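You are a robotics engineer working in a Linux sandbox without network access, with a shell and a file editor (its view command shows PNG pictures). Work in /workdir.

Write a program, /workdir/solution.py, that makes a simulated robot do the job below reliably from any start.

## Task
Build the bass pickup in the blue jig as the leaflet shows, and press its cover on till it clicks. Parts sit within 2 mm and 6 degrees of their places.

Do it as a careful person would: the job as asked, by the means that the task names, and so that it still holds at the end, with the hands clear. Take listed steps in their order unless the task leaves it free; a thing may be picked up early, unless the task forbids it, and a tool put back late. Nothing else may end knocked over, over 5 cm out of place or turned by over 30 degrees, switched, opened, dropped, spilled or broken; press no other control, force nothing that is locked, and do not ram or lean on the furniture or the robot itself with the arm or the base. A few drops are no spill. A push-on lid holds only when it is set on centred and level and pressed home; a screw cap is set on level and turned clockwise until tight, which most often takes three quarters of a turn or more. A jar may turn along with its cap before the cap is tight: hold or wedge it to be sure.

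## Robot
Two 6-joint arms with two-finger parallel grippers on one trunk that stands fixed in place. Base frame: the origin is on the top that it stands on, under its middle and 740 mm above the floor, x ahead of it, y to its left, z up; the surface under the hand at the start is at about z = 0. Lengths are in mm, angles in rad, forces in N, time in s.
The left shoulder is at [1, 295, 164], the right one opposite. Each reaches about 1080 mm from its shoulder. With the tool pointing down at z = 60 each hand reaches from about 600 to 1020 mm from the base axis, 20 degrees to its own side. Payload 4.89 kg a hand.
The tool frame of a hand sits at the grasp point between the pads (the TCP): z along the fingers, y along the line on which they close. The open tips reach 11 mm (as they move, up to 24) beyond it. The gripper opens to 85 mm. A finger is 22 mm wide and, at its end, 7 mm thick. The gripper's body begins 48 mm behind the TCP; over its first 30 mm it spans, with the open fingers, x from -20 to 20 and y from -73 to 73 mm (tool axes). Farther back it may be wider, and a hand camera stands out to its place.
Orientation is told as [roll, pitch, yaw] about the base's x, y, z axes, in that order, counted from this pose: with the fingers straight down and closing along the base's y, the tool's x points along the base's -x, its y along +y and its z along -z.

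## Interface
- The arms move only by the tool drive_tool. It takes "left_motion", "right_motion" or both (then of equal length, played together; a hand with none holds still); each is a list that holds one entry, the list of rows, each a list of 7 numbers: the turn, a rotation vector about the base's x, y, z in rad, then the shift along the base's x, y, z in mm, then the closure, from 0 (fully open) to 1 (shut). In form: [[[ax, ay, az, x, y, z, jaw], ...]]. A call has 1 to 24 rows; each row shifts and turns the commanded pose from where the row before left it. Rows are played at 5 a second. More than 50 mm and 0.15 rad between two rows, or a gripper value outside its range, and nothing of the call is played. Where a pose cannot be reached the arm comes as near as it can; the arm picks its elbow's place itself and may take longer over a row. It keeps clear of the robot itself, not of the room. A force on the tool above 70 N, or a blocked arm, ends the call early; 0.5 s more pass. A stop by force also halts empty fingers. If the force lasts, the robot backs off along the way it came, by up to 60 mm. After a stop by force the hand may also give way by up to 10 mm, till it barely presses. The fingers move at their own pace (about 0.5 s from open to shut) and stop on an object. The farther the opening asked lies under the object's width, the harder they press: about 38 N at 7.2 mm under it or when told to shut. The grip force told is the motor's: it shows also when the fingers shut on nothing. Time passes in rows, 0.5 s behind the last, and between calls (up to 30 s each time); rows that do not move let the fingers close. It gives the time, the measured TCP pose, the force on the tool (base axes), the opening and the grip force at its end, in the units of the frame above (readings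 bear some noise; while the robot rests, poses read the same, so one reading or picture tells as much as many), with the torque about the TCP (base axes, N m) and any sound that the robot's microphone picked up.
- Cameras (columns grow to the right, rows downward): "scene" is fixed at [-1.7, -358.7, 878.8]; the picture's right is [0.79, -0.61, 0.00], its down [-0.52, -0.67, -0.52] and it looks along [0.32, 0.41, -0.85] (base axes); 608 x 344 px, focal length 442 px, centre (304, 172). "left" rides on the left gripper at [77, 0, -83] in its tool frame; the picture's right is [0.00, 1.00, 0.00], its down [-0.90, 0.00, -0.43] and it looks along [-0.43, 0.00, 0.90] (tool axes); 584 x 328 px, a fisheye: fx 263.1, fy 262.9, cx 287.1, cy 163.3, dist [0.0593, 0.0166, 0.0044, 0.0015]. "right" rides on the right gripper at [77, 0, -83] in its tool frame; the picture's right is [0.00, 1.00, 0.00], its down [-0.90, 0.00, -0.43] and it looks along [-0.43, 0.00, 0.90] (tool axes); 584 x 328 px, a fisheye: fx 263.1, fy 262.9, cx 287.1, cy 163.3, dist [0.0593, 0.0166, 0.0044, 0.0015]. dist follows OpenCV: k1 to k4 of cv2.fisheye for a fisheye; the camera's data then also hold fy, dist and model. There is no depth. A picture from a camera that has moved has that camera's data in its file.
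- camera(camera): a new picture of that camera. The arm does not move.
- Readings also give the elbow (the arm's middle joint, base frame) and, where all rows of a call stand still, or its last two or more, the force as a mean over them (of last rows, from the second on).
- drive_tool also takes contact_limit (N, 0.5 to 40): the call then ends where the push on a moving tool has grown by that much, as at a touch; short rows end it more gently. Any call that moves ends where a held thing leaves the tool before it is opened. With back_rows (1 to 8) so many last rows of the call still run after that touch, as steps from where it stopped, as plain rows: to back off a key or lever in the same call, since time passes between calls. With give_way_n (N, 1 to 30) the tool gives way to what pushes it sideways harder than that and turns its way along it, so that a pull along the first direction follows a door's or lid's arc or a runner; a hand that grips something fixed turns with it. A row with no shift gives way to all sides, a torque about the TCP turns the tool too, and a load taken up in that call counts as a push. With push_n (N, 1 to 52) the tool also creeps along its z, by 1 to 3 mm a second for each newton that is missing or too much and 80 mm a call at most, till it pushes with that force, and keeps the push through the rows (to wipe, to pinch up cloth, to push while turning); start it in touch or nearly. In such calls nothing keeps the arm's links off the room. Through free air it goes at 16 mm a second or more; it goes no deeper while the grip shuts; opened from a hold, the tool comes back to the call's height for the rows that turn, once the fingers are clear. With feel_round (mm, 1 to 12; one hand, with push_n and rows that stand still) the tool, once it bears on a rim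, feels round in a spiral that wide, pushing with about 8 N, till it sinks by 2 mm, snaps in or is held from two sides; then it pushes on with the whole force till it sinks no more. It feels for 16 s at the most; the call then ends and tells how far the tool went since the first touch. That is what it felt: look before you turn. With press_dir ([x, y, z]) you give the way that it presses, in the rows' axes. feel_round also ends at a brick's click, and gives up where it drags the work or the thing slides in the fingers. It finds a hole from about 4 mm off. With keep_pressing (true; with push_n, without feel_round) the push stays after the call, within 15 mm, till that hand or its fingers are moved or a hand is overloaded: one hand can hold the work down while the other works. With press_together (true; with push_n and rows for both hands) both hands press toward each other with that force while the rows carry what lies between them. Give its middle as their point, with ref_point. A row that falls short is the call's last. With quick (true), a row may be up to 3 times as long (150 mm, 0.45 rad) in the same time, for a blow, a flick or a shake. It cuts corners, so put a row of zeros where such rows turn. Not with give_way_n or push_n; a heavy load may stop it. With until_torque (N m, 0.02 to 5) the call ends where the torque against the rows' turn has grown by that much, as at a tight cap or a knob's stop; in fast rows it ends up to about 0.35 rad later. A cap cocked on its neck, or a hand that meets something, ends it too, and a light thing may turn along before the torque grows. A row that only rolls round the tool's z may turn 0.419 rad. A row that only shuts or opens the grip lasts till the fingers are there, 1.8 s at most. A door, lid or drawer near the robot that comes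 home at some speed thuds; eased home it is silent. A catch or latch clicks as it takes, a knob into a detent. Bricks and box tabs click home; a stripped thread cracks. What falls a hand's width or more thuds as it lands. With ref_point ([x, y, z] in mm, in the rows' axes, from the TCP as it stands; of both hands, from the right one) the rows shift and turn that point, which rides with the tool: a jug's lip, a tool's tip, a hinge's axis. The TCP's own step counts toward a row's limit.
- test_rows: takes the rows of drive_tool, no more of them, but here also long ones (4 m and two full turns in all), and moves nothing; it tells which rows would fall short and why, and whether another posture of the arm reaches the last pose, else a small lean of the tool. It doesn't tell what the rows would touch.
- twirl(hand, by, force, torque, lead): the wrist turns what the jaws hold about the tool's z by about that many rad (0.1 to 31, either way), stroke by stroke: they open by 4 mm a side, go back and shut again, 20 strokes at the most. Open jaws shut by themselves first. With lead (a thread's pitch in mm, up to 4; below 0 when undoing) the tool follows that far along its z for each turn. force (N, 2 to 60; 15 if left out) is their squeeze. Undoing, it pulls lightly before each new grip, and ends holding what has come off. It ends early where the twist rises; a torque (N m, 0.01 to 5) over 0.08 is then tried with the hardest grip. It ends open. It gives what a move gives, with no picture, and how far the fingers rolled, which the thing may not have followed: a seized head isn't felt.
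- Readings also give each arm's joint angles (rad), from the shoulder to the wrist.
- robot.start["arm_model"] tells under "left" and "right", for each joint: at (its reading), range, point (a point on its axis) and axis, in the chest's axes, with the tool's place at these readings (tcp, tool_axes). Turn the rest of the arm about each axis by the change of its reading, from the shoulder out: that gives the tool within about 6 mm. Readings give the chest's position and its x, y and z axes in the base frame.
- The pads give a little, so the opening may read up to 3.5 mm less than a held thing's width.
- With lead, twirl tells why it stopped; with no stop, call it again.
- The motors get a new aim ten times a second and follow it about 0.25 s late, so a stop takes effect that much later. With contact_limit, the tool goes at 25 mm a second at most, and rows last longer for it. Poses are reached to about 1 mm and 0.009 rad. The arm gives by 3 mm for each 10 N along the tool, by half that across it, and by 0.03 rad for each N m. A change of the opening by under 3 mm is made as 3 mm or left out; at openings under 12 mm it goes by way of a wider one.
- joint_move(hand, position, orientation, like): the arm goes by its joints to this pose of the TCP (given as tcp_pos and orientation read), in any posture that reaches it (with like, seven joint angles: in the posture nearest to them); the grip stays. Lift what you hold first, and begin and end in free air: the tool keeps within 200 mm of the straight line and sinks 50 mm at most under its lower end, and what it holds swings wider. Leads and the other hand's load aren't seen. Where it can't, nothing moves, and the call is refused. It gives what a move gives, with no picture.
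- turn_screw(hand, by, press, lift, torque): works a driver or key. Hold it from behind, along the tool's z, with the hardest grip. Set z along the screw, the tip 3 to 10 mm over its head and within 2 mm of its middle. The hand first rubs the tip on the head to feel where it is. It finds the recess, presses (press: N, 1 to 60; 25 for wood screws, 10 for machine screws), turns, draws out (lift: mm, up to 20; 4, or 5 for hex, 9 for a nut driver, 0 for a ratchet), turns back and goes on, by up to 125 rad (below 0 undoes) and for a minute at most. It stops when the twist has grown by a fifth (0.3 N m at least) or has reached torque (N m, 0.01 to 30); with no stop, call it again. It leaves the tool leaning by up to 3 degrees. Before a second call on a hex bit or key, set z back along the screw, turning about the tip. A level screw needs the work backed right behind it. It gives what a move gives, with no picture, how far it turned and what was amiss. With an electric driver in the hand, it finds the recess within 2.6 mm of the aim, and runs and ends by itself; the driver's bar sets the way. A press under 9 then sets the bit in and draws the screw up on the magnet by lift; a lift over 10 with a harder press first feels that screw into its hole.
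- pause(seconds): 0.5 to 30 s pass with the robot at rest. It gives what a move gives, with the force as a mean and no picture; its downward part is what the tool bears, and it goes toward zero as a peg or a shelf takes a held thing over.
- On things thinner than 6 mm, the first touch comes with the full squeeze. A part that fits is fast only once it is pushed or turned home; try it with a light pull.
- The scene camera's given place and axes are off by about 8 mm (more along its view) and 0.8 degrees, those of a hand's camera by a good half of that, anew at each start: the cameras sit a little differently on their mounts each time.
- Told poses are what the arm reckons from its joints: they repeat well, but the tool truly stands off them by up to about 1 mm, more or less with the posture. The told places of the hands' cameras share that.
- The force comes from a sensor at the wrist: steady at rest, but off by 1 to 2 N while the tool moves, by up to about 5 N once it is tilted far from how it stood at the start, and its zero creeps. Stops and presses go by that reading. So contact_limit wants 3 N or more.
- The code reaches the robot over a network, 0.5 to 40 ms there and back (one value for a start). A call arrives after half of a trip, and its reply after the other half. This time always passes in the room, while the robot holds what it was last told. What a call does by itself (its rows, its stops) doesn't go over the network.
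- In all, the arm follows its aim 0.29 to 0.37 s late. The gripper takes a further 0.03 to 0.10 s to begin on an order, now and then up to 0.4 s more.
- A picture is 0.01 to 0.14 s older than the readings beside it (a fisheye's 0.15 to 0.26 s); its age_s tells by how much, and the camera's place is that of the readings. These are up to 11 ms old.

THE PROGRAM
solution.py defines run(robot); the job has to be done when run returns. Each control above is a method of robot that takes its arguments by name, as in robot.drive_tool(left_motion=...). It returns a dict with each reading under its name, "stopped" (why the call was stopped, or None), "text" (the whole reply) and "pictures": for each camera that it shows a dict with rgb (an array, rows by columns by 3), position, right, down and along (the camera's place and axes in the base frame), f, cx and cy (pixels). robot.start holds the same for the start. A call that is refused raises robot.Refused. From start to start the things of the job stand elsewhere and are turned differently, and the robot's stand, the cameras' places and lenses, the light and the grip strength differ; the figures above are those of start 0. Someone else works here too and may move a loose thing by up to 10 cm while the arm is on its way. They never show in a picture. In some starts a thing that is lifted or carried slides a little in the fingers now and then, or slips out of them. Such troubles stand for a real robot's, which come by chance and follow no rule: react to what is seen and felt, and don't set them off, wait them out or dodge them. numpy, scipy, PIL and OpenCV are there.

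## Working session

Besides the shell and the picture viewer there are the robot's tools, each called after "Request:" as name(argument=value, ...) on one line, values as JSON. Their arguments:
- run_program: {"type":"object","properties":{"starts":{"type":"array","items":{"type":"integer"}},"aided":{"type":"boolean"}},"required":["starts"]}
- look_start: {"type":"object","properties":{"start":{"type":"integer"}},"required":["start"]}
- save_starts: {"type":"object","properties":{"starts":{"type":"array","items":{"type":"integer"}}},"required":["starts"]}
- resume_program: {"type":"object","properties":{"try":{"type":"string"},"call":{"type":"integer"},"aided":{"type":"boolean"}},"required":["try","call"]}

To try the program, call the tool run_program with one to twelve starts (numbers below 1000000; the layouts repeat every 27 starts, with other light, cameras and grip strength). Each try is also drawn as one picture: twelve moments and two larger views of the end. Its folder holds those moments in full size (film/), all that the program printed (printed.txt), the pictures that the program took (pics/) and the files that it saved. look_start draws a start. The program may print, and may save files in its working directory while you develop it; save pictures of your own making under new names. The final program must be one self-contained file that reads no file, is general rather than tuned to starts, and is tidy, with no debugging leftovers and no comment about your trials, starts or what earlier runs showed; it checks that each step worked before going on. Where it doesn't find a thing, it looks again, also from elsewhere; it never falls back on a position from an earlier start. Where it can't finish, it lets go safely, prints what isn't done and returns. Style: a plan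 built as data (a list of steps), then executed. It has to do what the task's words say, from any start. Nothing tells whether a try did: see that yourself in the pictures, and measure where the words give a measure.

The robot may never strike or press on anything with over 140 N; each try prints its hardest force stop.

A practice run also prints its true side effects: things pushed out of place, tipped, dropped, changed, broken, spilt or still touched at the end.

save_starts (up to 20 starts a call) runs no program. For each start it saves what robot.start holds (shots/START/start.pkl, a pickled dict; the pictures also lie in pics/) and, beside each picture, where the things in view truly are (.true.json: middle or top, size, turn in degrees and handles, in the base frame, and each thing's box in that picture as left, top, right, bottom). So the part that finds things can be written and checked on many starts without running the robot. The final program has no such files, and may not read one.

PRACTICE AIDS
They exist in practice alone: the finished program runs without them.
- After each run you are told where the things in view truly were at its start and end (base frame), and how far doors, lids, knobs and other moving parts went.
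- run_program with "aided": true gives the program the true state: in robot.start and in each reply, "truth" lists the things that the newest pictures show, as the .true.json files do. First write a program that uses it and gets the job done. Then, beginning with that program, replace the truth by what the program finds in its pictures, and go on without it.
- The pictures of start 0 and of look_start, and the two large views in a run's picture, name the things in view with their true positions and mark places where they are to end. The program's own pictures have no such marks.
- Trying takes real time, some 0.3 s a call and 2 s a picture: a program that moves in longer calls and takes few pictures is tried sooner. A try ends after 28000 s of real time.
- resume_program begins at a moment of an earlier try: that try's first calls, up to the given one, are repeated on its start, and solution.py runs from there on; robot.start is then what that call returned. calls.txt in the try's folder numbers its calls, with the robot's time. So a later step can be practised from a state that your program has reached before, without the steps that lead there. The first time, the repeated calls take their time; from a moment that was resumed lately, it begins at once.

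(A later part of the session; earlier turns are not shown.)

```bash
cd /workdir; cat src/7_job.py
```

```text
# ---------------------------------------------------------------- handling the parts

LONGEST_DROP = 7.6      # a part is let go no higher over its seat than this
LONGEST_SLIDE = 12.0    # a part that has slid farther in the fingers is put down and taken anew
SNAP_FORCE = 36.0
SQUEEZE = 8.0           # how far under a part's width the fingers are told to go
MAGNET_SQUEEZE = 4.6    # less, so that they do not keep a magnet that has rolled onto its side
MAGNET_STROKE = 2.7     # a magnet is rubbed so many times farther along its slot than across it
SURVEYS, ATTEMPTS = 4, 14
CLOTH_MARGIN = 18.0
TOPPLING = 0.95         # let go at this roll, a flat part falls onto its underside
# Parts whose bevels let the hand feel them in, if they are held up this high over their seats.
FELT_IN = {POLE: 8.0, COVER: 5.2}
TAMP_OPENINGS = {SPACER: 10.0, COVER: 38.0}
# How far a part may be from where it is thought to be, along and about its own axes.
IN_THE_HAND = (1.0, 0.4, 0.5, 0.005, 0.008, 0.006)
POLE_IN_HAND = (2.0, 0.25, 0.4, 0.005, 0.03, 1e-4)
# How far the grip on a part that was put down may stray from the one intended.
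STRAYS = np.vstack([sign * np.diag([15, 15, 0, 0, 0, 0.15])[[0, 1, 5]] for sign in SIDES])
# Where to try, along and across the seat, as long as a flat part bears on a rim.
TRIES = [(0, 0), (0, 0), (0.8, 0), (-0.8, 0), (0, 0.7), (0, -0.7), (1.6, 0), (-1.6, 0)]


class Job(Scout):
    """Moves the parts into the jig."""

    def __init__(self, robot):
        super().__init__(robot)
        self.failed = []        # the hand's frames in grasps that came to nothing
        self.part = None        # the part at work, until it is known to rest somewhere

    # ------------------------------------------------ taking

    def go_to_grasp(self, thing):
        """Bring a hand over a thing for the best grasp in reach. Tells that grasp, or None."""
        rig = self.rig
        grasps = [grasp._replace(cost=grasp.cost + 15 * self.failures(grasp) + self.cloth_risk(grasp))
                  for grasp in roomy_grasps(thing, rig.obstacles(thing))]
        for arm in rig.arms.values():
            choices = [(grasp.cost + 0.3 * abs(pose[5] - arm.aim[5]), grasp, pose)
                       for grasp in grasps for pose in windings(grasp.hand)]
            for _, grasp, pose in sorted(choices, key=lambda choice: choice[0]):
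                if rig.reaches(arm, pose) and rig.reaches(arm, backed(pose, HOVER)):
                    self.use(arm)
                    if rig.travel(arm, backed(pose, HOVER), grasp.opening, then=[pose, raised(pose, 40)]):
                        return grasp
        return None

    def drag_free(self, shape):
        """Slide a thing round which the fingers have no room to a freer place, pressing on its top."""
        rig, points = self.rig, hand_skin(0.0)
        for thing, arm in itertools.product(self.stock(shape), rig.arms.values()):
            others = rig.obstacles(thing)
            poses = [pose for hand in touches(thing) for pose in windings(hand) if rig.reaches(arm, pose)]
            frames = [each.frame for each in (rig.bench, self.built["jig"], thing)]
            ways = itertools.islice(ways_out(thing, others, frames), 16 if poses else 0)
            drags = ((way, pose, pose + np.r_[way, 0, 0, 0]) for way in ways for pose in poses)
            free = (drag for drag in drags if rig.clearance(points, [drag[1], *between(*drag[1:], 8, 1)], others) > 1.5)
            for way, pose, goal in itertools.islice(free, 8):
                self.use(arm)
                if rig.travel(arm, raised(pose, 30), 0.0, then=[pose, goal]):
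                    return self.drag(thing, way)

    def drag(self, thing, way):
        """Lower the finger tips onto a thing, draw it along a way and see where it ends."""
        rig, arm = self.rig, self.arm
        rig.creep(arm, raised(arm.aim, -22), step=5)
        if not rig.creep(arm, raised(arm.aim, -12), force=5, step=1):
            rig.drive(arm, raised(arm.aim, -1.8))
            rig.creep(arm, arm.aim + np.r_[way, 0, 0, 0], force=15, step=4)
        rig.drive(arm, raised(arm.aim, 8), raised(arm.aim, 40), step=8)
        self.relocate(thing, thing.position + way)

    def failures(self, grasp):
        """How often a grasp much like this one has failed."""
        changes = [step_between(grasp.hand, hand @ turn) for hand in self.failed for turn in HALF_TURNS]
        return sum(norm(change[:3]) < 5 and norm(change[3:]) < 0.15 for change in changes)

    def cloth_risk(self, grasp):
        """By how much the hand would come too near to the cloth, whose shape is only roughly known."""
        return CLOTH_MARGIN - gaps(apply(grasp.hand, hand_skin(grasp.opening)), self.rig.cloth, CLOTH_MARGIN).min()

    def feel_top(self, thing, pose):
        """Touch a thing's top with the shut finger tips. Tells by how much it lies nearer to the hand
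        than the pictures showed."""
        rig, arm = self.rig, self.arm
        top = backed(pose, thing.shape.face[0, 2] + tip_reach(0) - spot(inv(thing.frame), pose[:3])[2])
        rig.drive(arm, backed(top, 12), opening=0, settle=2)
        rig.creep(arm, backed(top, 3), force=5, step=3)
        touched = not rig.creep(arm, backed(top, -2.5), force=3, step=0.4)
        nearer = spot(inv(frame(*top)), rig.pose(arm)[:3])[2]
        rig.drive(arm, backed(top, 12), step=5)
        return nearer if touched and -2.5 < nearer < 9 else 0.0

    def take(self, thing, grasp):
        """Look once more, go down to a thing, grip it and lift it."""
        rig, arm, before, name = self.rig, self.arm, thing.frame, thing.shape.name
        self.failed.append(grasp.hand)
        if not self.confirm(thing):
            raise Trouble(f"the {name} is no longer where it was")
        change = frame(*(thing.position - before[:3, 3])) if thing.shape is POLE else thing.frame @ inv(before)
        pose = pose_of(change @ grasp.hand @ frame(y=-arm.middle), arm.aim[5])
        if thing.shape is MAGNET:
            nearer = self.feel_top(thing, pose)
            pose, thing.frame = backed(pose, nearer), thing.frame @ frame(z=nearer)
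            rig.set_opening(arm, grasp.opening)
        else:
            rig.drive(arm, backed(pose, 25))
        if rig.creep(arm, backed(pose, 7), force=5, step=5) and not rig.creep(arm, pose):
            rig.creep(arm, np.r_[pose[:2], arm.aim[2], pose[3:]])
        if norm(rig.pose(arm)[:3] - pose[:3]) > 2.4:
            rig.drive(arm, backed(arm.aim, 25), step=8)
            raise Trouble(f"the hand met something before it got to the {name}")
        rig.set_opening(arm, grasp.width - (MAGNET_SQUEEZE if thing.shape is MAGNET else SQUEEZE))
        if not max(grasp.width - 4, arm.opening + 2) < rig.width(arm) < grasp.width + 1.5:
            rig.set_opening(arm, grasp.opening)
            raise Trouble(f"the fingers missed the {name}")
        self.hold(thing, grasp.width)
        self.failed.pop()
        rig.drive(arm, raised(arm.aim, 8), step=3)
        rig.drive(arm, raised(arm.aim, 32), step=12)

    def hold(self, thing, width):
        """Note that the hand holds a thing: the pads bring it to their middle and square to them."""
        arm = self.arm
        grip = inv(frame(*self.rig.pose(arm))) @ thing.frame
        if thing.shape is POLE or abs(grip[2, 1]) < 0.7:
            pitch = np.arctan2(grip[0, 2], grip[2, 2]) if thing.shape is POLE else np.arctan2(-grip[2, 0], grip[0, 0])
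            turn = {"roll": np.pi / 2} if width == POLE_LONG else {"pitch": wrap(pitch, np.pi)}
            grip, thing.shape = frame(grip[0, 3], arm.middle, grip[2, 3], **turn), thing.shape.kind
        arm.held, arm.span, thing.views = thing, width, []
        arm.grip = arm.taken = grip

    def release(self):
        """Ease off, open the fingers and draw them back."""
        rig, arm = self.rig, self.arm
        pressing = max(rig.force(arm)[2] - 1, 0)
        if pressing > 2:
            rig.drive(arm, raised(arm.aim, pressing / 3.3), step=1.5)
        arm.held = None
        rig.drive(arm, arm.aim, opening=arm.span + 8, settle=1)
        rig.drive(arm, backed(arm.aim, 12), step=4)
        rig.drive(arm, raised(arm.aim, 18))

    def way_to_rest(self):
        """How to put the held thing on the bench: a pole piece upright if the grip allows, a part
        that is held on its side so that it topples onto its underside. Tells the frames of the thing
        and of the hand, and of the hand as it will take the thing again."""
        arm, shape = self.arm, self.arm.held.shape
        if shape is not POLE:
            roll = 0 if shape is shape.kind else np.sign(arm.grip[2, 1]) * TOPPLING
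            rest = frame(z=width_of(shape) / 2 * abs(np.sin(roll)), roll=roll)
            return rest, rest @ inv(arm.grip), frame(z=shape.face[0, 2] + 16)
        (x, _, z), axis = arm.grip[:3, 3], arm.grip[:3, 2]
        if arm.span != POLE_LONG and foot_room(x, z + POLE_REACH, np.arctan2(axis[0], axis[2])) > 1.5:
            standing = frame(z=POLE_LONG / 2)
            return standing, standing @ inv(arm.grip), frame(z=POLE_LONG - 5 + POLE_REACH)
        lying = frame(z=POLE_RADIUS, yaw=np.pi / 2 * (arm.span == POLE_LONG))
        low = -z + POLE_LONG / 2 * abs(axis[2]) + POLE_RADIUS * norm(axis[:2])
        return (lying @ frame(pitch=np.pi / 2), frame(x=-x, z=max(low, POLE_REACH)),
                lying @ frame(pitch=STEEPEST) @ frame(x=-5, z=POLE_REACH + 3))

    def set_down(self):
        """Put what the hand holds on a free place of the bench, where it is easy to take again."""
        rig, arm, thing = self.rig, self.arm, self.arm.held
        rest, hand, again = self.way_to_rest()
        others = [other for other in rig.obstacles() if other.shape is not BENCH_TOP]
        outline, points = apply(rest, skin(thing.shape.boxes, 10)), hand_skin(arm.span + 12)
        spots = apply(rig.bench.frame, [(x, y, 0) for x in range(-200, 120, 25) for y in range(-210, 211, 30)])
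        free = [point for point in spots[gaps(spots, others, 40.0) > 24]
                if all(norm(point - mishap) > 20 for mishap in self.mishaps)]
        places = [frame(*point[:2], yaw=yaw_of(rig.bench.frame) + k * np.pi / 4) for point in free for k in range(8)]
        choices = [(norm(pose[:2] - arm.aim[:2]) + norm(place[:3, 3] - rig.bench.position)
                    + 30 * abs(pose[5] - arm.aim[5]), pose, place)
                   for place in places for pose in windings(place @ hand)]
        for _, pose, place in sorted(choices, key=lambda choice: choice[0]):
            next_grip = pose_of(place @ again, pose[5])
            poses = [pose, raised(pose, 48), backed(next_grip, HOVER), next_grip]
            if (gaps(apply(place, outline), others).min() > 18 and rig.clearance(points, poses, others) > 6
                    and all(rig.reaches(arm, each + stray) for each in poses[2:] for stray in STRAYS)
                    and rig.travel(arm, raised(pose, 48), then=poses)):
                rig.creep(arm, raised(pose, 6), step=6)
                rig.creep(arm, raised(pose, -4), force=3, step=0.7)
                thing.frame = frame(*(rig.pose(arm) - pose)[:2]) @ place @ rest
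                return self.release()
        rig.creep(arm, raised(arm.aim, -arm.aim[2]), force=3, step=3)
        self.release()

    # ------------------------------------------------ placing

    def seat_of(self, step):
        return self.built[step.host].frame @ frame(*step.offset)

    def seat_poses(self, step):
        """The poses in which the hand would hold its part in its seat, the nearest first."""
        arm, seat = self.arm, self.seat_of(step)
        poses = [pose for turn in HALF_TURNS for pose in windings(seat @ turn @ inv(arm.grip))]
        return sorted(poses, key=lambda pose: abs(pose[5] - arm.aim[5]))

    def lowest(self, pose):
        """How near to such a pose the hand may go before a finger would touch what is built."""
        points = swept_tips(self.arm.span, self.arm.span + 8)
        return next(height for height in np.arange(0, 99, 0.5)
                    if self.rig.clearance(points, [raised(pose, height)], self.built.values()) > 0.7)

    def headroom(self, step):
        """How high over its seat a part passes everything that is built."""
        top = max(thing.position[2] + thing.shape.high[2] for thing in self.built.values())
        return top - self.seat_of(step)[2, 3] - step.shape.low[2]

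    def hovers(self, step, seated):
        """Where to stop and look before going down to a pose. A pole piece stops over the jig's bare
        margin, against whose blue its outline shows; a part that would hide the jig stops beside it."""
        jig, seat = self.built["jig"].frame, self.seat_of(step)[:3, 3]
        ahead, side = np.sign([frame(*seated)[:3, 0] @ jig[:3, 0], spot(inv(jig), seat)[1]])
        if step.shape is POLE:
            stops = [spot(jig, (-45 * ahead, 41 * side, 0))]
        elif step.shape in (PLATE, COVER):
            stops = sorted(apply(jig, [(0, -84, 0), (0, 84, 0)]), key=lambda stop: norm(stop - self.arm.aim[:3]))
        else:
            stops = []
        return [seated + np.r_[(stop - seat)[:2], self.headroom(step) + 22, 0, 0, 0] for stop in (*stops, seat)]

    def go_over_seat(self, step):
        """Carry the part to the jig. Tells whether the grip on it allows to seat it."""
        rig, arm = self.rig, self.arm
        points, others = hand_skin(arm.span + 8), rig.obstacles(*self.built.values())
        poses = [pose for pose in self.seat_poses(step) if rig.reaches(arm, pose) and self.lowest(pose) < LONGEST_DROP
                 and rig.clearance(points, [pose, raised(pose, 30)], others) > 2]
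        return any(rig.travel(arm, hover, then=[raised(pose, 20), pose])
                   for pose in poses for hover in self.hovers(step, pose))

    def gauge_pole(self):
        """Fit the outline of the pole piece in the hand to a new picture, which is returned."""
        arm, view = self.arm, self.look()
        outline = Thing(POLE_OUTLINE, view.hand @ arm.grip)
        shifts = np.arange(-4, 4.1, 0.25)
        frames = np.array([view.hand @ frame(x=x) @ arm.grip for x in shifts])
        merits = support(outline, frames, [view], [], 0.7) * np.exp(-0.5 * (shifts / 5) ** 2)
        outline.frame = frames[merits.argmax()]
        fit([outline], [view], POLE_IN_HAND, reaches=(1.5, 1.25, 1.25))
        arm.held.frame, arm.grip = outline.frame, inv(view.hand) @ outline.frame
        return view

    def watch_grip(self):
        """Fit the flat part in the hand to a new picture, which is returned. If it seems to have slid,
        it is sought anew with the help of a second picture that has another background."""
        arm, view = self.arm, self.look()
        held = arm.held
        held.frame = view.hand @ arm.grip
        fit([held], [view], IN_THE_HAND, expected=view.hand @ arm.taken)
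        arm.grip = inv(view.hand) @ held.frame
        if match(held, [view]) > CLEAR_MATCH:
            arm.middle += 0.3 * (arm.grip[1, 3] - arm.middle)
            return view
        self.rig.drive(arm, raised(arm.aim, 18), arm.aim + [9, 9, 18, 0, 0, 0], settle=2)
        earlier, view = copy.copy(view), self.look()
        earlier.told, earlier.fingers = view.told, view.fingers
        held.frame = view.hand @ arm.grip
        merit, place = find_slid(held, view.hand, [earlier, view])
        if merit > match(held, [earlier, view]) + 0.15:
            slide_way, held.frame = norm(place[:3, 3] - held.position), place
            arm.grip = arm.taken = inv(view.hand) @ place
            if slide_way > LONGEST_SLIDE:
                raise Trouble(f"the {held.shape.name} is {slide_way:.0f} mm out of place in the fingers")
        return view

    def sight(self, step, view, play=0.4):
        """Fit the jig and the host of a step's part to a picture. Tells whether the jig is still there."""
        if not self.refit(view, play):
            return False
        if play and step.host != "jig":
            fit([self.built[step.host]], [view], 0.75 * play * IN_ITS_PLAY, self.screens())
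        return True

    def insert(self, step, aside):
        """Lower the part into its seat as far as the fingers may go. Tells whether it went in."""
        rig, arm = self.rig, self.arm
        seated = self.seat_poses(step)[0]
        seated[:3] += self.seat_of(step)[:3, :2] @ aside
        lowest = max(self.lowest(seated) - 1, -1.0)
        above = raised(seated, max(arm.aim[2] - seated[2], step.entry + 4))
        rig.creep(arm, above, raised(seated, step.entry + 4), force=10, step=2, settle=0)
        if rig.creep(arm, raised(seated, step.entry + 2.5), step=0.5):
            rig.creep(arm, raised(seated, step.entry - 2), force=5, step=0.4)
        for force in (5, 8, 11):
            height = rig.pose(arm)[2] - seated[2]
            if height < max(lowest, 0) + 1.5:
                break
            if force == 8 and height > FELT_IN.get(step.shape, np.inf):
                rig.drive(arm, arm.aim, settle=2, push_n=7, feel_round=3.5, press_dir=[0, 0, -1])
            rig.creep(arm, np.r_[arm.aim[:2], seated[2] + lowest, arm.aim[3:]], force=force, step=1)
        return rig.pose(arm)[2] < seated[2] + min(max(step.entry - 1.3, lowest + 0.5), LONGEST_DROP)

    def snap(self):
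        """Press the cover down till it clicks."""
        self.rig.creep(self.arm, raised(self.arm.aim, -16), force=SNAP_FORCE)

    def tamp(self, step):
        """Press a part home with the finger tips, rubbing it round if it stands a little proud of its
        seat. Tells whether it ends at the right height."""
        rig, arm, shape = self.rig, self.arm, step.shape
        opening = TAMP_OPENINGS.get(shape, 0.0)
        hand = self.seat_of(step) @ frame(z=shape.face[0, 2] + tip_reach(opening))
        flush = min((pose for turn in HALF_TURNS for pose in windings(hand @ turn)),
                    key=lambda pose: abs(pose[5] - arm.aim[5]))
        rig.drive(arm, raised(flush, max(arm.aim[2] - flush[2], 24)), opening=opening, settle=2)
        rig.creep(arm, raised(flush, 10), force=5, step=5)
        for radius in (0, 1.5, 3):
            if radius:
                loop = ring(0, 0, 0, radius, 18)[:, :3] * [MAGNET_STROKE if shape is MAGNET else 1, 1, 1]
                rig.drive(arm, *(arm.aim + loop @ np.c_[hand[:3, :3].T, np.zeros((3, 3))]), arm.aim, step=3, push_n=4)
            rig.creep(arm, np.r_[arm.aim[:2], flush[2] - 4, arm.aim[3:]], force=10, step=1.5)
            if shape is COVER and rig.pose(arm)[2] < flush[2] + 4:
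                self.snap()
            proud = rig.pose(arm)[2] - flush[2]
            if not 1.6 < proud < (12 if shape in FELT_IN else LONGEST_DROP):
                break
        rig.drive(arm, raised(arm.aim, 8), raised(arm.aim, 26), step=9)
        return abs(proud) < 1.6

    def looks_seated(self, step, thing):
        """Whether a new picture shows a part down in its seat."""
        self.rig.drive(self.arm, raised(self.arm.aim, 20), opening=JAW_SPAN, settle=2)
        view, others = self.look(), self.screens(thing)
        thing.frame = self.seat_of(step)
        self.refit(view, 1.0)
        seat = thing.frame = self.seat_of(step)
        if thing.shape is POLE:
            heights = np.arange(-2, 12, 0.5)
            merits = pole_merit(np.array([seat @ frame(z=z) for z in heights]), [view], [], 0.7)
            return merits.max() > 0.1 and heights[merits.argmax()] < 1.8
        if thing.shape is not MAGNET:
            fit([thing], [view], IN_ITS_PLAY, others)
        elif not has_its_colour(thing, [view], others):
            return False
        return match(thing, [view], others, 1.75) > 0.4

    def check_seat(self, step, thing):
        """Whether a part that has been let go sits right, to the eye and to the touch."""
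        if step.shape is POLE or (step.shape is COVER and self.rig.clicked):
            return self.looks_seated(step, thing) or self.tamp(step)
        return self.tamp(step) and self.looks_seated(step, thing)

    def place(self, step):
        """Seat the part that hangs over the jig, and let it go."""
        rig, arm, is_pole = self.rig, self.arm, step.shape is POLE
        watch = self.gauge_pole if is_pole else self.watch_grip
        if not self.sight(step, watch()):
            self.follow_jig()
            if not (self.go_over_seat(step) and self.sight(step, watch())):
                raise Trouble("the jig has been moved out of reach")
        rig.drive(arm, raised(self.seat_poses(step)[0], self.headroom(step) + 14), step=15)
        away = 0.0
        for aside in TRIES[:1] if is_pole else TRIES:
            rig.creep(arm, raised(self.seat_poses(step)[0], step.entry + 6), force=6, step=5, settle=2)
            self.sight(step, self.look() if is_pole else watch(), 0 if step.shape is COVER else 0.4)
            along, _, up, _ = (inv(self.seat_of(step)) @ arm.held.frame)[:, 0]
            if step.shape is MAGNET and abs(up) > 0.012:    # the rim of its slot has pushed one end up
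                away -= 0.9 * np.sign(along * up)
                aside = (away, 0)
            if self.insert(step, aside):
                rig.clicked = False
                if step.shape is COVER:
                    self.snap()
                return self.release()
        raise Trouble(f"the {step.shape.name} did not go in")

    # ------------------------------------------------ one step of the plan

    def fetch(self, step):
        """Bring a hand over a part for a step: first one that lies on the jig, else the handiest.
        Tells the part and the grasp."""
        def trouble(thing):
            on_jig = gaps(thing.position[None], [self.built["jig"]])[0] < 30 and thing.position[2] > 20
            return norm(thing.position - self.seat_of(step)[:3, 3]) + 500 * tilt_of(thing.frame) - 2000 * on_jig

        for remedy in (None, self.review, *[self.drag_free] * 3):
            if remedy:
                remedy(step.shape)
            for thing in sorted(self.stock(step.shape), key=trouble):
                grasp = self.go_to_grasp(thing) if self.mishaps_at(thing) < 4 else None
                if grasp:
                    return thing, grasp
        raise Stuck(f"there is no {step.shape.name} that a hand can take")

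    def attempt(self, step):
        """Take a part and seat it, or put it down for a better grip. Tells whether it is seated."""
        thing, grasp = self.fetch(step)
        self.part = thing
        self.take(thing, grasp)
        if not (grasp.direct and self.go_over_seat(step)):
            self.set_down()
            self.part = None
            if tilt_of(thing.frame) > 0.05 and not (thing.shape is POLE and self.inspect(thing) > FAINT_POLE):
                self.relocate(thing, thing.position)
            return False
        self.place(step)
        if not self.check_seat(step, thing):
            raise Trouble(f"the {step.shape.name} is not in its seat")
        return True

    def recover(self, step):
        """After a mishap, put the part down or find where it is. Tells whether that is in its seat."""
        rig, arm, thing = self.rig, self.arm, self.part
        point = thing.position
        rig.drive(arm, raised(arm.aim, 25), step=10)
        if arm.held:
            self.set_down()
            self.part = None
            return False
        if norm(point[:2] - self.seat_of(step)[:2, 3]) < 20 and self.tamp(step):
            if self.looks_seated(step, thing) or step.shape is POLE:
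                return True
        self.part = None
        self.mishaps.append(point)
        self.relocate(thing, point)
        return False

    def prepare(self):
        """Survey the bench; after a mishap, begin anew."""
        for _ in range(SURVEYS):
            try:
                return self.survey()
            except Trouble as trouble:
                print(f"survey: {trouble}")
        raise Stuck("the bench could not be surveyed")

    def build(self, step):
        """Fetch a part, put it in its seat and check it there; after a mishap, try again."""
        for _ in range(ATTEMPTS):
            try:
                if (self.part and self.recover(step)) or self.attempt(step):
                    self.built[step.name], self.part = self.part, None
                    return
            except Trouble as trouble:
                print(f"{step.name}: {trouble}")
        raise Stuck(f"the {step.name} could not be fitted")

    def withdraw(self):
        """Put down whatever is still held and take the hand clear of the work."""
        rig, arm = self.rig, self.arm
        if arm.held:
            with contextlib.suppress(Trouble):
                rig.drive(arm, raised(arm.aim, 25), step=10)
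                self.set_down()
        with contextlib.suppress(Trouble):
            rig.park(arm)
```

```bash
cd /workdir; grep -v '^   #' runs/038_start258/log.txt | cut -c1-200 | grep -n -A45 'far pole piece 3' | head -90
```

```text
110:== 9 far pole piece 3 after call 367 t=521.6 cpu=55
111- grasp right at [391.89  28.68   9.5    0.     0.     0.  ] cost 1.1 [391.89  28.68  38.4    0.     0.     0.  ] 9.5 20.5 True
112- confirm #370 pole piece True [392.89  30.18   9.5    0.     0.     0.  ] 0.51
113- gauge shift [-0.97 -0.05 -0.03 -0.01 -0.45  0.  ]
114- sight #379 grip [ -1.18  -0.   -29.13  -0.01  -0.45   0.  ] ag 0.56 jig [249.68 132.02  -0.05   0.    -0.02 -11.41] 0.46 off seat [-45.73  27.57  41.32  -0.05  -0.33   0.01]
115- sight #382 grip [ -1.18  -0.   -29.13  -0.01  -0.45   0.  ] ag 0.56 jig [249.86 131.82  -0.45  -0.02   0.02 -11.34] 0.66 off seat [-0.02  0.08 20.24  0.01  0.11 -0.  ]
116- DROP at row 0
117:!! far pole piece 3: the pole piece slipped out of the fingers
118- tamp False 3.06
119- inspect 0.17 6 [251.18 143.91  53.69  90.    15.  ]
120- inspect 0.21 6 [252.51 146.91  53.69  90.   170.73]
121-   test: right hand would fall short: row 2, 3 (row 2: the arm would meet the other arm; short by 17.0 mm and 0.14 rad; no clear posture reaches the last pose from here)
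122-   test: right hand would fall short: row 2 (row 2: the arm would meet the other arm; short by 25.0 mm and 0.14 rad; no clear posture reaches the last pose from here)
123-   test: right hand would fall short: row 2, 3, 4 (row 2: the arm would meet the other arm; short by 7.0 mm and 0.07 rad; no clear posture reaches the last pose from here)
124-   test: right hand would fall short: row 2, 3 (row 2: the arm would meet the other arm; short by 13.0 mm and 0.122 rad; no clear posture reaches the last pose from here)
125-   test: right hand would fall short: row 2, 3 (row 2: the arm would meet the other arm; short by 15.0 mm and 0.122 rad; no clear posture reaches the last pose from here)
126-   test: right hand would fall short: row 1 (row 1: the arm would meet the other arm; short by 86.0 mm and 0.0 rad; another posture of the arm reaches the last pose)
127-   test: right hand would fall short: row 1, 2 (row 1: the arm would meet the other arm; short by 14.0 mm and 0.105 rad; no clear posture reaches the last pose from here)
128-   test: right hand would fall short: row 1 (row 1: the arm would meet the other arm; short by 135.0 mm and 0.244 rad; no clear posture reaches the last pose from here)
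129-   test: right hand would fall short: row 1, 2, 3 (row 1: the arm would meet the other arm; short by 14.0 mm and 0.209 rad; no clear posture reaches the last pose from here)
130-   test: right hand would fall short: row 1, 2 (row 1: the arm would meet the other arm; short by 39.0 mm and 0.244 rad; no clear posture reaches the last pose from here)
131-   test: right hand would fall short: row 1, 2 (row 1: the arm would meet the other arm; short by 72.0 mm and 0.384 rad; no clear posture reaches the last pose from here)
132-   test: right hand would fall short: row 1 (row 1: the arm would meet the other arm; short by 87.0 mm and 0.0 rad; no clear posture reaches the last pose from here; it does with the tool turned by [-
133-   test: right hand would fall short: row 1 (row 1: the arm would meet the other arm; short by 90.0 mm and 0.0 rad; no clear posture reaches the last pose from here; it does with the tool turned by [-
134-   test: right hand would fall short: row 1 (row 1: the arm would meet the other arm; short by 150.0 mm and 0.244 rad; no clear posture reaches the last pose from here)
135-   test: right hand would fall short: row 1 (row 1: the arm would meet the other arm; short by 130.0 mm and 0.0 rad; no clear posture reaches the last pose from here)
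136-   test: right hand would fall short: row 1 (row 1: the arm would meet the other arm; short by 178.0 mm and 0.297 rad; no clear posture reaches the last pose from here)
137-   test: right hand would fall short: row 1 (row 1: the arm would meet the other arm; short by 121.0 mm and 0.0 rad; no clear posture reaches the last pose from here)
138-   test: right hand would fall short: row 1 (row 1: the arm would meet the other arm; short by 180.0 mm and 0.297 rad; no clear posture reaches the last pose from here)
139- inspect 0.16 6 [530.28 467.35   4.75  90.    -3.72]
140-   test: right hand would fall short: row 4, 5, 6 (row 4: the arm would meet the other arm; short by 60.0 mm and 0.07 rad; no clear posture reaches the last pose from here)
141-   test: right hand would fall short: row 3, 4, 5 (row 3: the arm would meet the other arm; short by 138.0 mm and 0.349 rad; no clear posture reaches the last pose from here)
142-   test: right hand would fall short: row 4, 5, 6, 7 (row 4: the arm would meet the other arm; short by 61.0 mm and 0.244 rad; no clear posture reaches the last pose from here)
143-   test: right hand would fall short: row 3, 4, 5 (row 3: the arm would meet the other arm; short by 22.0 mm and 0.087 rad; no clear posture reaches the last pose from here)
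144-   test: right hand would fall short: row 3, 4, 5 (row 3: the arm would meet the other arm; short by 148.0 mm and 0.262 rad; no clear posture reaches the last pose from here)
145-   test: right hand would fall short: row 3, 4, 5 (row 3: the arm would meet the other arm; short by 148.0 mm and 0.262 rad; no clear posture reaches the last pose from here)
146-   test: right hand would fall short: row 3, 4, 5 (row 3: the arm would meet the other arm; short by 85.0 mm and 0.244 rad; no clear posture reaches the last pose from here)
147-   test: right hand would fall short: row 3, 4, 5 (row 3: the arm would meet the other arm; short by 108.0 mm and 0.314 rad; no clear posture reaches the last pose from here)
148-   test: right hand would fall short: row 4, 5, 6, 7 (row 4: the arm would meet the other arm; short by 8.0 mm and 0.017 rad; no clear posture reaches the last pose from here)
149-   test: right hand would fall short: row 3, 4, 5 (row 3: the arm would meet the other arm; short by 159.0 mm and 0.332 rad; no clear posture reaches the last pose from here)
150-   test: right hand would fall short: row 3, 4, 5 (row 3: the arm would meet the other arm; short by 100.0 mm and 0.244 rad; no clear posture reaches the last pose from here)
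151-   test: right hand would fall short: row 3, 4, 5 (row 3: the arm would meet the other arm; short by 131.0 mm and 0.332 rad; no clear posture reaches the last pose from here)
152-   test: right hand would fall short: row 4, 5, 6, 7 (row 4: the arm would meet the other arm; short by 49.0 mm and 0.227 rad; no clear posture reaches the last pose from here)
153-   test: right hand would fall short: row 4, 5, 6 (row 4: the arm would meet the other arm; short by 62.0 mm and 0.244 rad; no clear posture reaches the last pose from here)
154-   test: right hand would fall short: row 3, 4, 5 (row 3: the arm would meet the other arm; short by 111.0 mm and 0.262 rad; no clear posture reaches the last pose from here)
155-   test: right hand would fall short: row 3, 4, 5 (row 3: the arm would meet the other arm; short by 111.0 mm and 0.262 rad; no clear posture reaches the last pose from here)
156-   test: right hand would fall short: row 2, 3, 4, 5 (row 2: the arm would meet the other arm; short by 85.0 mm and 0.105 rad; no clear posture reaches the last pose from here)
157-   test: right hand would fall short: row 2, 3, 4, 5 (row 2: the arm would meet the other arm; short by 85.0 mm and 0.105 rad; no clear posture reaches the last pose from here)
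158-   test: right hand would fall short: row 3, 4, 5 (row 3: the arm would meet the other arm; short by 137.0 mm and 0.262 rad; no clear posture reaches the last pose from here)
159-   test: right hand would fall short: row 3, 4, 5 (row 3: the arm would meet the other arm; short by 137.0 mm and 0.262 rad; no clear posture reaches the last pose from here)
160-   test: right hand would fall short: row 4, 5, 6 (row 4: the arm would meet the other arm; short by 28.0 mm and 0.052 rad; no clear posture reaches the last pose from here)
161-   test: right hand would fall short: row 3, 4, 5 (row 3: the arm would meet the other arm; short by 16.0 mm and 0.052 rad; no clear posture reaches the last pose from here)
162-   test: right hand would fall short: row 3, 4, 5 (row 3: the arm would meet the other arm; short by 73.0 mm and 0.209 rad; no clear posture reaches the last pose from here)
--
529:!! far pole piece 3: the pole piece did not go in
530- set_down [364.73 134.77  68.47   0.03   0.58   0.1 ]
531- grasp right at [364.67 135.03   9.5    0.     0.    -0.01] cost 0.9 [364.67 135.03  38.4    0.     0.     0.  ] 9.5 20.5 True
532- confirm #985 pole piece True [365.52 135.7    9.5    0.     0.     0.  ] 0.7
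533- gauge shift [ 0.15  0.    0.   -0.   -0.04 -0.  ]
534- sight #994 grip [  0.07   0.06 -28.9   -0.    -0.04  -0.  ] ag 0.55 jig [250.24 132.03  -0.24  -0.    -0.03 -11.17] 0.58 off seat [-43.97  27.51  40.72   0.26  -0.09  -0.2 ]
535- sight #997 grip [  0.07   0.06 -28.9   -0.    -0.04  -0.  ] ag 0.52 jig [249.89 131.47  -0.43  -0.02  -0.01 -11.4 ] 0.74 off seat [ 0.81  0.79 19.94  0.3  -0.03  0.03]
536- insert False (0, 0) err [-0.87 -1.22 19.04] [ 0.07 -0.14  0.2 ] lowest 0.0
537:!! far pole piece 3: the pole piece did not go in
538- set_down [364.13 134.39  68.17  -0.24  -0.05  -0.08]
539- grasp right at [364.05 134.06   9.5    0.     0.    -0.01] cost 0.9 [364.05 134.06  38.4    0.     0.     0.  ] 9.5 20.5 True
540- confirm #1015 pole piece True [363.22 134.38   9.5    0.     0.     0.  ] 0.53
541- gauge shift [ 0.84 -0.04 -0.01  0.01 -0.32 -0.  ]
542- sight #1024 grip [  0.97   0.01 -28.81   0.01  -0.15  -0.  ] ag 0.46 jig [250.3  131.87  -0.19   0.    -0.03 -11.18] 0.58 off seat [-43.16  27.19  40.73  -0.07  -0.24   0.11]
543- sight #1027 grip [  0.97   0.01 -28.81   0.01  -0.15  -0.  ] ag 0.46 jig [250.13 131.57  -0.56   0.01  -0.02 -11.44] 0.77 off seat [-0.17  0.7  20.34  0.    0.27  0.36]
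544- insert False (0, 0) err [-0.43 -1.93 18.64] [0.11 0.27 0.07] lowest 5.5
545:!! far pole piece 3: the pole piece did not go in
546- set_down [363.07 133.89  67.99  -0.12   0.14   0.27]
547- grasp right at [363.7  133.51   9.5    0.     0.    -0.01] cost 0.9 [363.7  133.51  38.4    0.     0.     0.  ] 9.5 20.5 True
548- confirm #1045 pole piece True [363.02 133.53   9.5    0.     0.     0.  ] 0.46
549- gauge shift [ 0.58  0.03 -0.01  0.01 -0.11 -0.  ]
550- sight #1054 grip [  0.9    0.08 -29.01   0.01  -0.11  -0.  ] ag 0.62 jig [250.65 131.62  -0.34   0.    -0.03 -11.27] 0.59 off seat [-43.14  27.47  40.55  -0.07  -0.19   0.05]
551- sight #1057 grip [  0.9    0.08 -29.01   0.01  -0.11  -0.  ] ag 0.45 jig [250.47 131.6   -0.32   0.02  -0.02 -11.56] 0.85 off seat [ 0.83 -0.02 19.92 -0.12 -0.21  0.34]
552- insert False (0, 0) err [ 1.53 -1.44 18.41] [0.17 0.19 0.05] lowest 5.5
553:!! far pole piece 3: the pole piece did not go in
554- set_down [363.52 134.18  67.86  -0.08   0.11  -0.28]
555- grasp right at [364.25 134.17   9.5    0.     0.    -0.01] cost 0.9 [364.25 134.17  38.4    0.     0.     0.  ] 9.5 20.5 True
556- confirm #1075 pole piece True [363.57 134.17   9.5    0.     0.     0.  ] 0.62
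557- gauge shift [1.06 0.04 0.02 0.01 0.43 0.  ]
558- sight #1084 grip [  0.79   0.09 -28.68   0.01   0.32   0.  ] ag 0.57 jig [250.93 131.87   0.01   0.01  -0.02 -11.34] 0.81 off seat [-43.17  27.8   41.24   0.05   0.36   0.07]
559- sight #1087 grip [  0.79   0.09 -28.68   0.01   0.32   0.  ] ag 0.46 jig [250.72 131.44  -0.04   0.02  -0.01 -11.66] 0.9 off seat [ 0.02  0.68 19.57 -0.01 -0.08  0.5 ]
560- insert False (0, 0) err [-0.13 -1.28 18.37] [0.28 0.03 0.1 ] lowest 0.0
561:!! far pole piece 3: the pole piece did not go in
562- set_down [363.27 134.38  67.59   0.07  -0.3    0.09]
563- grasp right at [364.25 134.59   9.5    0.     0.    -0.01] cost 0.9 [364.25 134.59  38.4    0.     0.     0.  ] 9.5 20.5 True
564- confirm #1105 pole piece True [363.07 135.09   9.5    0.     0.     0.  ] 0.75
```

```bash
cd /workdir; grep -n -A42 'def travel' src/3_motion.py; grep -n -A16 'def park' src/3_motion.py; grep -n -A10 'def use' src/*.py; grep -n -A12 'def reaches' src/3_motion.py;  grep -n 'PARK' src/*.py
```

```text
232:    def travel(self, arm, goal, opening=None, then=()):
233-        """Go to a goal by a free way, if there is one that also allows the poses after it."""
234-        opening = arm.opening if opening is None else opening
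235-        self.park(next(other for other in self.arms.values() if other is not arm))
236-        if arm.aim[2] > WORK_HIGH + 80:
237-            self.drive(arm, np.r_[arm.aim[:2], WORK_HIGH, arm.aim[3:]])
238-        way = self.route(arm, goal, self.width(arm) if arm.held else opening, then)
239-        if way is None:
240-            return False
241-        if not self.drive(arm, *way, opening=opening, step=35 if arm.held else 48, settle=2):
242-            raise Trouble(f"the {arm.name} arm was stopped on its way")
243-        return True
244-
245-    def come_forward(self, arm, bench):
246-        """Take a hand out from under the shelf. The wrist leads and sinks, while the fingers rise
247-        over the leaflet if they are behind it. If the bench is unknown, the hand comes close to the robot."""
248-        x, y, z, *_, yaw = arm.aim
249-        clear = arm.points[0, 0] + 300 if bench is None else bench[0, 3] + 60
250-        swing = [(x, y, max(z - 8, 260 + WRIST_HIGH * (1 - np.cos(lean))), 0, -lean, yaw) for lean in (0.2, 0.45, 0.7)]
251-        if x > clear + 110 and not self.drive(arm, *swing, (clear, y, 250, 0, 0, yaw), step=35, turn=0.1):
252-            raise Trouble(f"the {arm.name} arm could not come out from under the shelf")
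253-
254-    def park(self, arm):
255-        """Lift an arm high up before its own shoulder, where the other one can pass under it."""
256-        if arm.parked:
257-            return
258-        base = arm.points[0]
259-        goal = np.array([base[0] + 255, base[1] - 135 * np.sign(base[1]), 500, 0, 0, 0])
260-        near = np.r_[goal[:2], max(arm.aim[2], WORK_HIGH), goal[3:]]
261-        way = self.route(arm, near, self.width(arm)) if self.room and arm.aim[2] < WORK_HIGH else None
262-        if not self.drive(arm, *(way or [np.r_[arm.aim[:2], near[2], arm.aim[3:]], near]), goal):
263-            raise Trouble(f"the {arm.name} arm could not be parked")
264-        arm.parked = True
265-
266-    def face(self, arm, point, distance, yaw, pitch):
267-        """Bring a point into the free part of the camera's picture, as nearly in the way asked as
268-        the room allows. Tells whether it allows any way."""
269-        choices = sorted(itertools.product(np.arange(-4, 5) * np.pi / 4, (0, -0.25, 0.3, -0.55, 0.6), (1, 1.25, 1.6)),
270-                         key=lambda c: 0.5 * abs(c[0]) + 2 * abs(c[1]) + 2.5 * (c[2] - 1))
271-        opening = arm.opening if arm.held else JAW_SPAN
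272-        points = arm.skin(opening)
273-        for turn, lean, farther in choices:
274-            place = frame(*point, pitch=pitch + lean, yaw=yaw + turn)
254:    def park(self, arm):
255-        """Lift an arm high up before its own shoulder, where the other one can pass under it."""
256-        if arm.parked:
257-            return
258-        base = arm.points[0]
259-        goal = np.array([base[0] + 255, base[1] - 135 * np.sign(base[1]), 500, 0, 0, 0])
260-        near = np.r_[goal[:2], max(arm.aim[2], WORK_HIGH), goal[3:]]
261-        way = self.route(arm, near, self.width(arm)) if self.room and arm.aim[2] < WORK_HIGH else None
262-        if not self.drive(arm, *(way or [np.r_[arm.aim[:2], near[2], arm.aim[3:]], near]), goal):
263-            raise Trouble(f"the {arm.name} arm could not be parked")
264-        arm.parked = True
265-
266-    def face(self, arm, point, distance, yaw, pitch):
267-        """Bring a point into the free part of the camera's picture, as nearly in the way asked as
268-        the room allows. Tells whether it allows any way."""
269-        choices = sorted(itertools.product(np.arange(-4, 5) * np.pi / 4, (0, -0.25, 0.3, -0.55, 0.6), (1, 1.25, 1.6)),
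270-                         key=lambda c: 0.5 * abs(c[0]) + 2 * abs(c[1]) + 2.5 * (c[2] - 1))
src/6_scout.py:105:    def use(self, arm):
src/6_scout.py-106-        self.arm = arm
src/6_scout.py-107-        if not arm.calibrated:
src/6_scout.py-108-            self.calibrate_camera()
src/6_scout.py-109-
src/6_scout.py-110-    def tour(self):
src/6_scout.py-111-        return [view for x, y, distance, yaw, pitch in TOUR
src/6_scout.py-112-                for view in self.look_at(spot(self.rig.bench.frame, (x, y, TRAY_TOP)), distance, yaw, pitch)]
src/6_scout.py-113-
src/6_scout.py-114-    def grounds(self, point):
src/6_scout.py-115-        """What a pole piece at a point may lie on."""
187:    def reaches(self, arm, pose):
188-        """Whether the joints allow a pose with the forearm and wrist clear of the room."""
189-        angles = arm.solve(pose)
190-        return angles is not None and gaps(arm.links(angles), self.room, 80.0).min() > 68
191-
192-    def short_rows(self, arm, poses):
193-        """The rows of a way that the robot itself finds out of reach, counted back from the last."""
194-        rows = rows_through([arm.aim] + list(poses), arm.opening)
195-        try:
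196-            text = self.robot.test_rows(**{arm.name + "_motion": [rows]})["text"]
197-        except self.robot.Refused:
198-            return [len(rows)]
199-        listed = re.search(r"short: row ([\d, ]+)", text)
```

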